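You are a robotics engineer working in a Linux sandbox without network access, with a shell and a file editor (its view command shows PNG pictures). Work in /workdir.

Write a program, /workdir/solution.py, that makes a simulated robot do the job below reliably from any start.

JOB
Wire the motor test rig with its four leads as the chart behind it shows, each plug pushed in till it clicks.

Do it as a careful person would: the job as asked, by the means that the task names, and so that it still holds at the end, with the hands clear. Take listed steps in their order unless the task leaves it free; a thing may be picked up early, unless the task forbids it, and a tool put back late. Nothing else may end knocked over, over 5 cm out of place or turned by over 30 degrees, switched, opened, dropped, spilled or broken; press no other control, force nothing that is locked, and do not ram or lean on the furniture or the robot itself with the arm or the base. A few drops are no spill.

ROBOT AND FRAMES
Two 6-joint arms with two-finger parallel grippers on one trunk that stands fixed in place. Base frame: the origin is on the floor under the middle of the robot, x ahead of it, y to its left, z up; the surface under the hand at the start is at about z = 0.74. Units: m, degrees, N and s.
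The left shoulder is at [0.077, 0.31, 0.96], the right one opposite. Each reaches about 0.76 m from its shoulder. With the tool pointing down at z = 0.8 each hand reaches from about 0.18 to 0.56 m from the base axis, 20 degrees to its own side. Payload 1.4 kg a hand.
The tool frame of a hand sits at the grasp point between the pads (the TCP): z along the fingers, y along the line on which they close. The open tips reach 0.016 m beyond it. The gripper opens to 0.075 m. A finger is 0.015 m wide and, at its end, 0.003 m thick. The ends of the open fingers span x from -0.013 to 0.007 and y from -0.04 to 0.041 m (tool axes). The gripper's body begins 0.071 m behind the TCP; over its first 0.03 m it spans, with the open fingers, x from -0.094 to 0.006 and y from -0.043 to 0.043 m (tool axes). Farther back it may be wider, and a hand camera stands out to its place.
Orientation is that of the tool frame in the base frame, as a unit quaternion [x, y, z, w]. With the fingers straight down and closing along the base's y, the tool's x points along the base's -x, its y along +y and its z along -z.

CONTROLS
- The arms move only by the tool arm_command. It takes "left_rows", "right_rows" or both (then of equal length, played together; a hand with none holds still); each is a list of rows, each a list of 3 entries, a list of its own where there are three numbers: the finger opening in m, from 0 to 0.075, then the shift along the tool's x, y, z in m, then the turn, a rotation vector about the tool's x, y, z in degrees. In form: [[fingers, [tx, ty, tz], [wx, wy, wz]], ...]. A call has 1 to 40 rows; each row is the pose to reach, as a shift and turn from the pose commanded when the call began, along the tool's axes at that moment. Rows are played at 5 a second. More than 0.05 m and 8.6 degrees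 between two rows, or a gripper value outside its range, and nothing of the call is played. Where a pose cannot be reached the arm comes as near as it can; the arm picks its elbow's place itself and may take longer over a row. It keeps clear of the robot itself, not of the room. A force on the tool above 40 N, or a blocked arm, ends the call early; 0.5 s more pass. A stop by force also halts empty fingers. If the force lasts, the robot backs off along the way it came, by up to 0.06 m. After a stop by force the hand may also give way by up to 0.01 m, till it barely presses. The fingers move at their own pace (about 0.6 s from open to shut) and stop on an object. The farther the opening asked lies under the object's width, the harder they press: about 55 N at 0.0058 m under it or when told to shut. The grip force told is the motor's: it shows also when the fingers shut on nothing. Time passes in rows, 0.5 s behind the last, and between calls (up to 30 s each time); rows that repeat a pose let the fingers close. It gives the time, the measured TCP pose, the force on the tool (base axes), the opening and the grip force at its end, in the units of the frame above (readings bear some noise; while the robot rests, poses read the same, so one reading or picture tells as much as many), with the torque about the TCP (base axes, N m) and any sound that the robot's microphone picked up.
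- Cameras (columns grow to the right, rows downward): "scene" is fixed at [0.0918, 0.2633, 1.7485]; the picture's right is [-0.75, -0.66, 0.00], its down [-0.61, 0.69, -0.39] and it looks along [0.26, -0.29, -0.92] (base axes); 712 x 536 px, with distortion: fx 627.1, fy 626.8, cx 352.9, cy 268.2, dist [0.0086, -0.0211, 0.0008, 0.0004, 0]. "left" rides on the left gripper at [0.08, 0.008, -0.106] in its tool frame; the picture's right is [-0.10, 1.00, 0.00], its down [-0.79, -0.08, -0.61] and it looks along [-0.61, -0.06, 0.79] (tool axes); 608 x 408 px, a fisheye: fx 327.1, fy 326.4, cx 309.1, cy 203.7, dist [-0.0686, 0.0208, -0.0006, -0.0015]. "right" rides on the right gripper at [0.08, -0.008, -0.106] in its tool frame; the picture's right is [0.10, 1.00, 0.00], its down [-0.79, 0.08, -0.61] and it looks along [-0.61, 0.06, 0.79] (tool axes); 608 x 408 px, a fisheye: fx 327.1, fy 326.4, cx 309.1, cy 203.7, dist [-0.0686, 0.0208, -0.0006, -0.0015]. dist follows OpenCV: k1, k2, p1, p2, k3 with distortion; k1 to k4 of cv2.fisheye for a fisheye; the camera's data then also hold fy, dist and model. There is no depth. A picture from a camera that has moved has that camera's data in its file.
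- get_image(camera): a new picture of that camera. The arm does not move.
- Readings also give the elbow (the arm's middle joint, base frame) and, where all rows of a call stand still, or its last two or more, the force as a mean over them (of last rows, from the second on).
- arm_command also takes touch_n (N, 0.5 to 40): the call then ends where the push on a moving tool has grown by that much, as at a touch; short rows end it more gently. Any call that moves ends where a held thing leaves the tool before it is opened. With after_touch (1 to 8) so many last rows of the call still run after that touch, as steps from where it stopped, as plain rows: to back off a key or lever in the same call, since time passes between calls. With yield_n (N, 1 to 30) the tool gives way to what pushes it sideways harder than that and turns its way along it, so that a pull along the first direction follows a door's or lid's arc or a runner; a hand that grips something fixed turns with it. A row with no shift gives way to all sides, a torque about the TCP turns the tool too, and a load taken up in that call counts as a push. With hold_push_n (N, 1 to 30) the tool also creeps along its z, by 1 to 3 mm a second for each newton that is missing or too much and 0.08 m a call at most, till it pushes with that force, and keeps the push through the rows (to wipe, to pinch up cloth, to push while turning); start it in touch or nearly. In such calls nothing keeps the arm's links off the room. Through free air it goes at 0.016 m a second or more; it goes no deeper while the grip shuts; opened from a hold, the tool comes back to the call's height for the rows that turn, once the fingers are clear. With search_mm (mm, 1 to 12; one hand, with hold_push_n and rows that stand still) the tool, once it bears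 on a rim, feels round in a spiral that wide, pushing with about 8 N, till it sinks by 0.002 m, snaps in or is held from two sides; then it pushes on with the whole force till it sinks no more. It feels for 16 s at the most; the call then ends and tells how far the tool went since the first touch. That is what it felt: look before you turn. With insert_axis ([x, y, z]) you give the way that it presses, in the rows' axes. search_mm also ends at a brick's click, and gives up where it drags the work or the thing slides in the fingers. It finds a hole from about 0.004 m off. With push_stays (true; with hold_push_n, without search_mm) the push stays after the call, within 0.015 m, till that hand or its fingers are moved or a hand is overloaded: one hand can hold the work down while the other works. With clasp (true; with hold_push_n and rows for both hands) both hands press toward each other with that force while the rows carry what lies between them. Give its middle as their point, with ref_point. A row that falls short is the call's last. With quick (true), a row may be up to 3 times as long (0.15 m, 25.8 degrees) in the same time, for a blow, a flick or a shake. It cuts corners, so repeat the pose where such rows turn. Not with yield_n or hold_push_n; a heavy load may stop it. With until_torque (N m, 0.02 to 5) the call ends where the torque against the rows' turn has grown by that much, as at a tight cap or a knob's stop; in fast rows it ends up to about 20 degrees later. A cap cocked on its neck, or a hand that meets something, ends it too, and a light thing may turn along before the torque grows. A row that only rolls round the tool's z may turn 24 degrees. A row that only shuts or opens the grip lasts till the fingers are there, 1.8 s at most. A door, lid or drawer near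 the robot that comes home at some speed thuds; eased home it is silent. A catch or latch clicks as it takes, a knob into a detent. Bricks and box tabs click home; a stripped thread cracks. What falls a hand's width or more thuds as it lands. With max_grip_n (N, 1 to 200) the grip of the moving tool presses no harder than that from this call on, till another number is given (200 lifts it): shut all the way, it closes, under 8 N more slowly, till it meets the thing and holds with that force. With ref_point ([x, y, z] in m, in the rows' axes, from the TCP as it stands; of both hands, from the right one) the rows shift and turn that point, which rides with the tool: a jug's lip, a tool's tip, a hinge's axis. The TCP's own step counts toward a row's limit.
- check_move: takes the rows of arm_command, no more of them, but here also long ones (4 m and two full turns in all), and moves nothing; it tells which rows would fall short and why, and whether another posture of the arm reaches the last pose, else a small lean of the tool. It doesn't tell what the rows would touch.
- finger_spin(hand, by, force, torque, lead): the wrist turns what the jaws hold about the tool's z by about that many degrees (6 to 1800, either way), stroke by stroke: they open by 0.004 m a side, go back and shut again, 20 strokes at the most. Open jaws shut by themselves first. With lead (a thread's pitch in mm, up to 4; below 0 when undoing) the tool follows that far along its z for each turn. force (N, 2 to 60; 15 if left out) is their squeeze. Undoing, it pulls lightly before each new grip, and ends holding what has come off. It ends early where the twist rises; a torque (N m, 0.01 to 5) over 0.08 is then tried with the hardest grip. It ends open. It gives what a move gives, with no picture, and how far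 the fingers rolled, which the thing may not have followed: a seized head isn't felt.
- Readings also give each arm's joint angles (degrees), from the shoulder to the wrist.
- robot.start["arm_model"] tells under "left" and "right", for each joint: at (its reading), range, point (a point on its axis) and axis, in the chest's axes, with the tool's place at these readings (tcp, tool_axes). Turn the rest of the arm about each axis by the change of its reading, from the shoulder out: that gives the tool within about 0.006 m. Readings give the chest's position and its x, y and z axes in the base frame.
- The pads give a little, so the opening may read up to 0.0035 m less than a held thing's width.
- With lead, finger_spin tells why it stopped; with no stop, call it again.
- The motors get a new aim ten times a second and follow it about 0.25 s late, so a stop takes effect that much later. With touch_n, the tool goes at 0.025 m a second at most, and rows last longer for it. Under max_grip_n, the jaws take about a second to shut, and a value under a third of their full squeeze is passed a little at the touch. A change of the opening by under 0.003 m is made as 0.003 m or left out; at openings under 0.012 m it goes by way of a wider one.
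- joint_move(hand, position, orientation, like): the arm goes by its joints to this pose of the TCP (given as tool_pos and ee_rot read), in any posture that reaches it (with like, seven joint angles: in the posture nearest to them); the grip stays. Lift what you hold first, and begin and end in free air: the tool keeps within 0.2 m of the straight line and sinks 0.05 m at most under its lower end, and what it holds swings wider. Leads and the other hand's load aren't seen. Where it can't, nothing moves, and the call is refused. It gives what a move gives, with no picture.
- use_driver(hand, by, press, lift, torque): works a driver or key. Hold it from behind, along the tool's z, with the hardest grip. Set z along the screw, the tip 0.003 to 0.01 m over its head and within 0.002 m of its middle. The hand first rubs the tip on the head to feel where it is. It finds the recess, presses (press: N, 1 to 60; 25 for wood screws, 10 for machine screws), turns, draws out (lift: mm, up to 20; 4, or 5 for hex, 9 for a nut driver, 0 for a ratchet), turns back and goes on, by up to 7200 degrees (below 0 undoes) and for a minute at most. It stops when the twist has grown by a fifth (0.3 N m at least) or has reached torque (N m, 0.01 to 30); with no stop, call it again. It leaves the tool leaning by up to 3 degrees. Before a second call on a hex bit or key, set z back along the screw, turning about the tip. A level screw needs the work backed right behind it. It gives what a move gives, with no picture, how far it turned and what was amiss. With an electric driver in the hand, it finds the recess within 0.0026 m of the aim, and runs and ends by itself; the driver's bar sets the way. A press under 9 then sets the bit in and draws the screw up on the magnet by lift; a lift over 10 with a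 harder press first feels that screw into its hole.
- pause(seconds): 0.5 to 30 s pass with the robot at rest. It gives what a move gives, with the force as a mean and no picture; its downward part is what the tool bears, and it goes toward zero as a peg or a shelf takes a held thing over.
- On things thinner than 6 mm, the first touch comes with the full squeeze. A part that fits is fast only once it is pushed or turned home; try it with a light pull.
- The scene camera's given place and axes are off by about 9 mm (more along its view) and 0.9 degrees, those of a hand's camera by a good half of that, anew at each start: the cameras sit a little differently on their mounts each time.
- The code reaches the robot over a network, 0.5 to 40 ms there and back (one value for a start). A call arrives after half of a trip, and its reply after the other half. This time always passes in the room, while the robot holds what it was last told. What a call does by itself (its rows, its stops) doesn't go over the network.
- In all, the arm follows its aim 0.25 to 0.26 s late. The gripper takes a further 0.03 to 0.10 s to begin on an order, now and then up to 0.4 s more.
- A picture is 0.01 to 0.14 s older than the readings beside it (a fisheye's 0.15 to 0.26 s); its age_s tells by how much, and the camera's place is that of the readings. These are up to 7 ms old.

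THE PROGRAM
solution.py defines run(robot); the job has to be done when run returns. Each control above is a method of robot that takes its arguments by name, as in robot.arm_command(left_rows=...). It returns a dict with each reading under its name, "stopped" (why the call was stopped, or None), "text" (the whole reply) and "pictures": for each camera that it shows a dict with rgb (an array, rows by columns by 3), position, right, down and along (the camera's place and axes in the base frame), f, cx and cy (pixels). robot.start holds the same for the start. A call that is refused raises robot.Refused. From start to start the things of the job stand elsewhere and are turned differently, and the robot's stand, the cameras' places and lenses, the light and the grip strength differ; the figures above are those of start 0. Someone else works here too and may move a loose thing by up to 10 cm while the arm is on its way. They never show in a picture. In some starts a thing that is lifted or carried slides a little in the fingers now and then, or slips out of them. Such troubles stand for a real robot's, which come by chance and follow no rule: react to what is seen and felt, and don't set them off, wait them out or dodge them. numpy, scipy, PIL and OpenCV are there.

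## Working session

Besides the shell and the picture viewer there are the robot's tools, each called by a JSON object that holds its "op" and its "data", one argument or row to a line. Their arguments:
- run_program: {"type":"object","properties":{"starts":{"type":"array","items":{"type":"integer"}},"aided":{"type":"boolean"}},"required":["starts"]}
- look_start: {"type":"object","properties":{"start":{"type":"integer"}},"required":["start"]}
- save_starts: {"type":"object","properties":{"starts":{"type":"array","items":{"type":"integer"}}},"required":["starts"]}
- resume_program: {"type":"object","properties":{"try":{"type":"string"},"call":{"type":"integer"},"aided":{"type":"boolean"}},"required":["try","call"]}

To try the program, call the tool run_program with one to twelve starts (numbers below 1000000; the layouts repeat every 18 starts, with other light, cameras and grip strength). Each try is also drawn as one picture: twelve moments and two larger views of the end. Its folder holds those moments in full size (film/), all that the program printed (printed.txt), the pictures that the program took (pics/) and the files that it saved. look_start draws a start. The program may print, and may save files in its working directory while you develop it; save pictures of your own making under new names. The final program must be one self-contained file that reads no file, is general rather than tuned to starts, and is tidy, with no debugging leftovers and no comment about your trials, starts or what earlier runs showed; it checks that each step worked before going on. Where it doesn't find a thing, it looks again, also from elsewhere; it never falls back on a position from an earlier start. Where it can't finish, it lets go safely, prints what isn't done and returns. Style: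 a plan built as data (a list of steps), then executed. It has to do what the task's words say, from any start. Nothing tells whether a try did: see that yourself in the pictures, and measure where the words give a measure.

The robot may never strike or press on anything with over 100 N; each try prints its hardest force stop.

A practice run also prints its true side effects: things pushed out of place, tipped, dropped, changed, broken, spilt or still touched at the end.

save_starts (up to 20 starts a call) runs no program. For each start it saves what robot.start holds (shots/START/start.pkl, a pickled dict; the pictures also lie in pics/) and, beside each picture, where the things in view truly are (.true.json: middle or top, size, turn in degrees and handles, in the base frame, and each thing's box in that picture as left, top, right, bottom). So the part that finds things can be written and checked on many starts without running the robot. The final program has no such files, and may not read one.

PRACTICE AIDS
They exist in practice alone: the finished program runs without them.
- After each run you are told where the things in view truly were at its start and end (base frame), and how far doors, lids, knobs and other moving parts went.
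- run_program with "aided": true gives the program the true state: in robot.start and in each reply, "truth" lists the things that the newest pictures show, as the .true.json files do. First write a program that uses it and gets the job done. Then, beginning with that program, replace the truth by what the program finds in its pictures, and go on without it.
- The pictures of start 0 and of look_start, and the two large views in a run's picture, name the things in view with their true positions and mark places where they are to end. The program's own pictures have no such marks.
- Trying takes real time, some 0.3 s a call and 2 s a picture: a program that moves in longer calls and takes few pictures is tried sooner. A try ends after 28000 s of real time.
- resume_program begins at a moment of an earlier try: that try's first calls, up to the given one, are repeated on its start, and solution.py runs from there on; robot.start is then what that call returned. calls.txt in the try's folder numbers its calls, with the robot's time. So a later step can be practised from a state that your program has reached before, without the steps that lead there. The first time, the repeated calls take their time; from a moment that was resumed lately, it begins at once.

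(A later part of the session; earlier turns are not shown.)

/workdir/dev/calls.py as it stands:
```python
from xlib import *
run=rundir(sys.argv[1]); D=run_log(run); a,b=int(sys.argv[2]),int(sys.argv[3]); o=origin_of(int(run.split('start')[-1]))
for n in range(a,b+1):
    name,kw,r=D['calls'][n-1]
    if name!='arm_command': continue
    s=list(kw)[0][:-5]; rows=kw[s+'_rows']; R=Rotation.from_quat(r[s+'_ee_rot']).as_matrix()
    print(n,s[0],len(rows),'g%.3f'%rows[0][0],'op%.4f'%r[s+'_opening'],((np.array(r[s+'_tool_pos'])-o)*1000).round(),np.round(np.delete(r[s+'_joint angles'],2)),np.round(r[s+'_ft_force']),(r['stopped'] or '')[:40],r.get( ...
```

```bash
cd /workdir/runs; awk '$1>=258 && $1<=312' 017_start3/notes.txt | cut -c1-210; python ../dev/calls.py 17.3 273 281;  awk '$1>=185 && $1<=250' 017_start0/notes.txt | cut -c1-200
```

```text
258 lying m7 moved[-0.   0.1  0.1] [-0.3  0.   0.3] tool[0.4 0.  0.1] [ 0.1  3.  -0.2] T[-0.   0.7 -0.1] -0 90 sh0.63
262 lying m8 moved[ 0.  -0.2 -0.2] [ 0.1  0.  -0.1] tool[-0.6 -0.2  0.2] [ 3.2 -3.6  7.5] T[ 0.   0.8 -0.3] -0 90 sh0.64
263 grip opening=0.0198
266 held m7 share=0.741 moved[ 0.4  0.1 -0.7] [-0.   0.2 -0. ] T[ 0.4  0.7 -1.5] 2 89
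268 held m8 share=0.766 moved[ 0.5  0.  -0.8] [-0.   0.2 -0.1] T[ 1.1 -0.3 -0.7] 3 90
268 dry at[-0.5 -0.8 -0.4] [-6.9 -3.4  5.8]
270 dab at[ 0.3  0.3 -0. ] [ 0.7  0.8 -1.5] offset[0. 0.] miss[ 0.8 -1.6] m8 T[ 0.7  0.8 -1.8] 2 89
272 dab at[ 0.2  0.3 -0.3] [ 1.4 -0.3  0.1] offset[0. 0.] miss[-0.3  0.1] m8 T[ 0.4  0.8 -1.1] 3 89
274 press force=12 heard= [ 0.3  0.2 -0.2] [-5.3  1.   1.3] m8 T[ 0.7  0.1 -0.9] 2 87
276 press force=24 heard= [ 0.2  0.2 -0.1] [-3.9  0.8  1.9] m8 T[ 1.1 -0.1 -1.3] 2 85
278 press force=27 heard= [ 0.1  0.1 -0.3] [-3.7  0.9  2.2] m8 T[ 1.3 -0.  -1.1] 2 84
280 press force=30 heard= [ 0.2  0.2 -0.3] [-3.5  0.9  2.3] m8 T[ 1.5 -0.  -0.9] 2 84
282 held m8 share=0.772 moved[ 0.2  4.8 -0.6] [-0.4  0.2 -1.2] T[-1.1  0.6 -0.2] 2 86
284 dab at[-0.4  0.   0.9] [3.8 0.9 2.3] offset[0. 0.] miss[1.1 2.3] m8 T[-1.2  0.7 -0.9] 2 86
286 dab at[-0.1  0.3  0.9] [3.5 1.  2.3] offset[0. 0.] miss[1.1 2.3] m8 T[-0.5  0.8 -0.9] 2 86
288 dab at[-0.1  0.3  1. ] [3.2 1.  2.3] offset[0. 0.] miss[1.2 2.2] m8 T[-0.8  0.8 -0.9] 2 86
290 press force=12 heard= [-0.1  1.1  0.4] [-6.8  1.1  2.3] m8 T[-0.8 -0.  -0.8] 1 86
292 press force=24 heard= [0.  1.2 0.3] [-6.5  0.9  2.5] m8 T[-0.5 -0.1 -0.5] 1 85
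294 press force=27 heard= [0.  1.2 0.1] [-6.1  1.1  2.9] m8 T[-1.1  0.1 -0.2] 1 84
296 press force=30 heard= [-0.   1.   0.1] [-5.7  1.   3.3] m8 T[-0.7 -0.1 -0.8] 1 83
298 held m8 share=0.523 moved[-0.1  3.5 -0.4] [-0.6  0.1 -2.4] T[-2.4  0.5 -1.7] 1 85
300 dab at[-0.   0.1  0.8] [1.5 0.9 2.3] offset[ 0.  -0.8] miss[1.  3.1] m8 T[-2.5  0.7 -1. ] 1 84
302 dab at[0.5 0.7 0.9] [0.5 0.8 0.7] offset[ 0.  -0.8] miss[0.9 1.4] m8 T[-3.5  0.6 -1.4] 1 88
304 dab at[1.1 1.9 0.5] [-3.8  5.1 -7.5] offset[ 0.  -0.8] miss[ 5.2 -7. ] m8 T[-2.8 -0.  -1.4] 2 87
306 press force=12 heard= [1.2 1.9 0.4] [-13.5   7.8  -8.7] m8 T[-3.5 -0.3 -0.6] 1 87
308 held m7 share=0.804 moved[ 0.   4.3 -0.2] [-0.5  0.1 -1.2] T[ 0.5 -0.3 -0.7] 1 86
310 dab at[0.9 1.8 0.2] [-5.5  0.1 -3.3] offset[0.  0.8] miss[ 0.1 -4.4] m8 T[ 0.5  0.1 -1.2] 1 88
312 dab at[1.2 2.1 0.8] [-3.6  2.7 -4.1] offset[0.  0.8] miss[ 2.8 -5.3] m8 T[ 0.4 -0.5 -1. ] 2 88
273 l 10 g0.000 op0.0198 [-22.  25.  61.] [ 28.  40.  98.   9. 109.  28.] [-5.  2.  2.]  
275 l 19 g0.000 op0.0195 [-21.  25.  61.] [ 27.  40.  97.   9. 109.  28.] [-7.  1.  2.]  
277 l 16 g0.000 op0.0195 [-20.  25.  62.] [ 27.  40.  98.   8. 109.  28.] [-1.  0.  0.] stopped in row 10 (left hand): the arm w 
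279 l 18 g0.000 op0.0195 [-19.  25.  63.] [ 27.  40.  97.   9. 109.  28.] [-0. -0. -0.] stopped in row 10 (left hand): the arm w 
281 l 6 g0.000 op0.0195 [-23.  22.  62.] [ 28.  39. 101.   4. 110.  29.] [11. -4. -5.]  
186 held m12 share=0.559 moved[-0.4 -0.5  0.4] [0.2 0.1 0.7] T[ 1.8  0.6 -0.5] 1 90
188 held m13 share=0.549 moved[-0.4 -0.2  0.3] [0.2 0.1 0.6] T[ 2.   0.3 -0.9] 0 89
188 dry at[ 0.2 -0.4  0.2] [-5.   2.3  3.4]
190 dab at[0.2 0.4 0.2] [ 1.2 -1.6 -2.6] offset[0. 0.] miss[-1.6 -2.7] m12 T[ 1.2  0.4 -0.8] 0 89
192 dab at[0.1 0.6 0. ] [ 1.2 -0.  -1.5] offset[0. 0.] miss[-0.  -1.6] m12 T[ 1.2 -0.  -0.7] 0 88
194 dab at[ 0.1  0.6 -0.2] [ 1.3 -0.  -0.3] offset[0. 0.] miss[-0.1 -0.4] m12 T[ 1.3  0.  -0.4] -0 88
196 press force=12 heard= [0.  0.5 0.1] [-7.4 -0.1 -0.2] m12 T[ 1.6 -0.1 -1.4] 1 91
198 held m13 share=0.646 moved[-0.4 -1.8  0. ] [0.3 0.3 0.9] T[-0.9  0.6 -0.2] 0 91
200 dab at[0.1 0.7 0.3] [-0.5  1.7 -0.7] offset[0. 0.] miss[ 1.7 -0.8] m13 T[-0.5  0.6 -0.8] 0 89
202 dab at[0.1 0.8 0.1] [-0.  -1.   0.8] offset[0. 0.] miss[-1.   0.7] m12 T[-0.   0.  -0.3] 1 89
204 dab at[ 0.3  0.5 -0. ] [0.2 0.  0.7] offset[0. 0.] miss[0.  0.6] m12 T[-0.8  0.  -0.5] 1 90
206 press force=12 heard= [0.  0.7 0.2] [-8.8 -0.2  0.5] m12 T[ 0.2  0.8 -0.6] 0 89
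208 held m13 share=0.532 moved[-0.1 -2.1 -0. ] [0.4 0.2 1.2] T[-2.1  0.1 -0.3] 1 90
210 dab at[0.1 0.7 0.2] [-1.4  1.8 -1.8] offset[ 0.  -0.8] miss[ 1.9 -1.1] m13 T[-1.4 -0.2  0. ] 0 89
212 dab at[ 0.2  0.6 -0. ] [-0.3 -0.7  1.2] offset[ 0.  -0.8] miss[-0.7  1.9] m12 T[-1.3  0.3  0.1] 1 89
214 dab at[0.1 1.2 0. ] [-1.4 -1.2 -3.5] offset[ 0.  -0.8] miss[-1.2 -2.9] m12 T[-1.4 -0.2 -0.5] 0 89
216 press force=12 heard= [-0.2  1.1  0.4] [-11.4  -1.3  -3.5] m13 T[-1.4  0.6  0.4] 0 89
218 held m13 share=0.506 moved[-0.3 -1.6 -0. ] [0.2 0.  0.7] T[-0.2 -0.1 -1.1] 0 89
220 dab at[0.2 0.7 0.2] [-0.5  0.6 -0.4] offset[0.  0.8] miss[ 0.6 -1.4] m13 T[-0.5  0.5 -1.6] 0 90
222 dab at[ 0.2  0.8 -0.1] [-0.2 -1.4  0.4] offset[0.  0.8] miss[-1.4 -0.5] m12 T[-0.2  0.6 -1.7] -0 89
224 dab at[0.2 1.1 0. ] [-0.2 -0.4  0.2] offset[0.  0.8] miss[-0.4 -0.8] m13 T[-1.2 -0.4 -1.9] 0 88
226 press force=12 heard= [0.2 0.8 0.1] [-8.7 -0.6  0.8] m12 T[-0.7  0.4 -1.3] 0 88
228 held m13 share=0.571 moved[-0.1 -6.  -0.1] [0.9 0.2 2.7] T[-0.5  0.5  0.9] 1 88
230 dab at[0.2 0.7 0.3] [-0.7  2.5  2.5] offset[0.8 0. ] miss[1.7 2.4] m13 T[-0.7  0.4  0.3] 0 84
232 dab at[ 0.2  0.4 -0. ] [0.1 0.2 3.3] offset[0.8 0. ] miss[-0.6  3.3] m12 T[-0.9  0.2  0.1] -0 85
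234 dab at[0.1 0.5 0.1] [-0.6  0.7 -0.1] offset[0.8 0. ] miss[-0.1 -0.2] m12 T[-0.6  0.6  0.7] 0 85
236 press force=12 heard= [0.  0.6 0.2] [-10.5   0.5  -0.2] m12 T[-0.5  0.5  0.6] 0 85
238 held m13 share=0.568 moved[-0.2 -1.7 -0. ] [0.3 0.1 0.7] T[-1.3  0.7 -0.6] 0 85
240 dab at[0.2 0.9 0.2] [-0.7 -0.1 -0.9] offset[-0.8  0. ] miss[ 0.7 -1.1] m13 T[-0.7 -0.2 -1. ] 0 89
242 dab at[ 0.2  0.3 -0.1] [-0.2 -2.   0.9] offset[-0.8  0. ] miss[-1.2  0.8] m12 T[-1.2  0.  -0.3] -0 89
244 dab at[0.1 0.3 0.1] [ 0.2 -0.   0.5] offset[-0.8  0. ] miss[0.8 0.5] m12 T[-0.8 -0.1 -0.7] 0 90
246 press force=12 heard= [0.1 0.1 0.1] [-7.1 -0.7  0.5] m12 T[-1.1  0.3 -0.8] 0 90
248 press force=24 heard=snap [ 0.4 -0.5  0.1] [-1.  -0.8  0.5] m11 T[-1.   0.2 -0.9] 0 90
```

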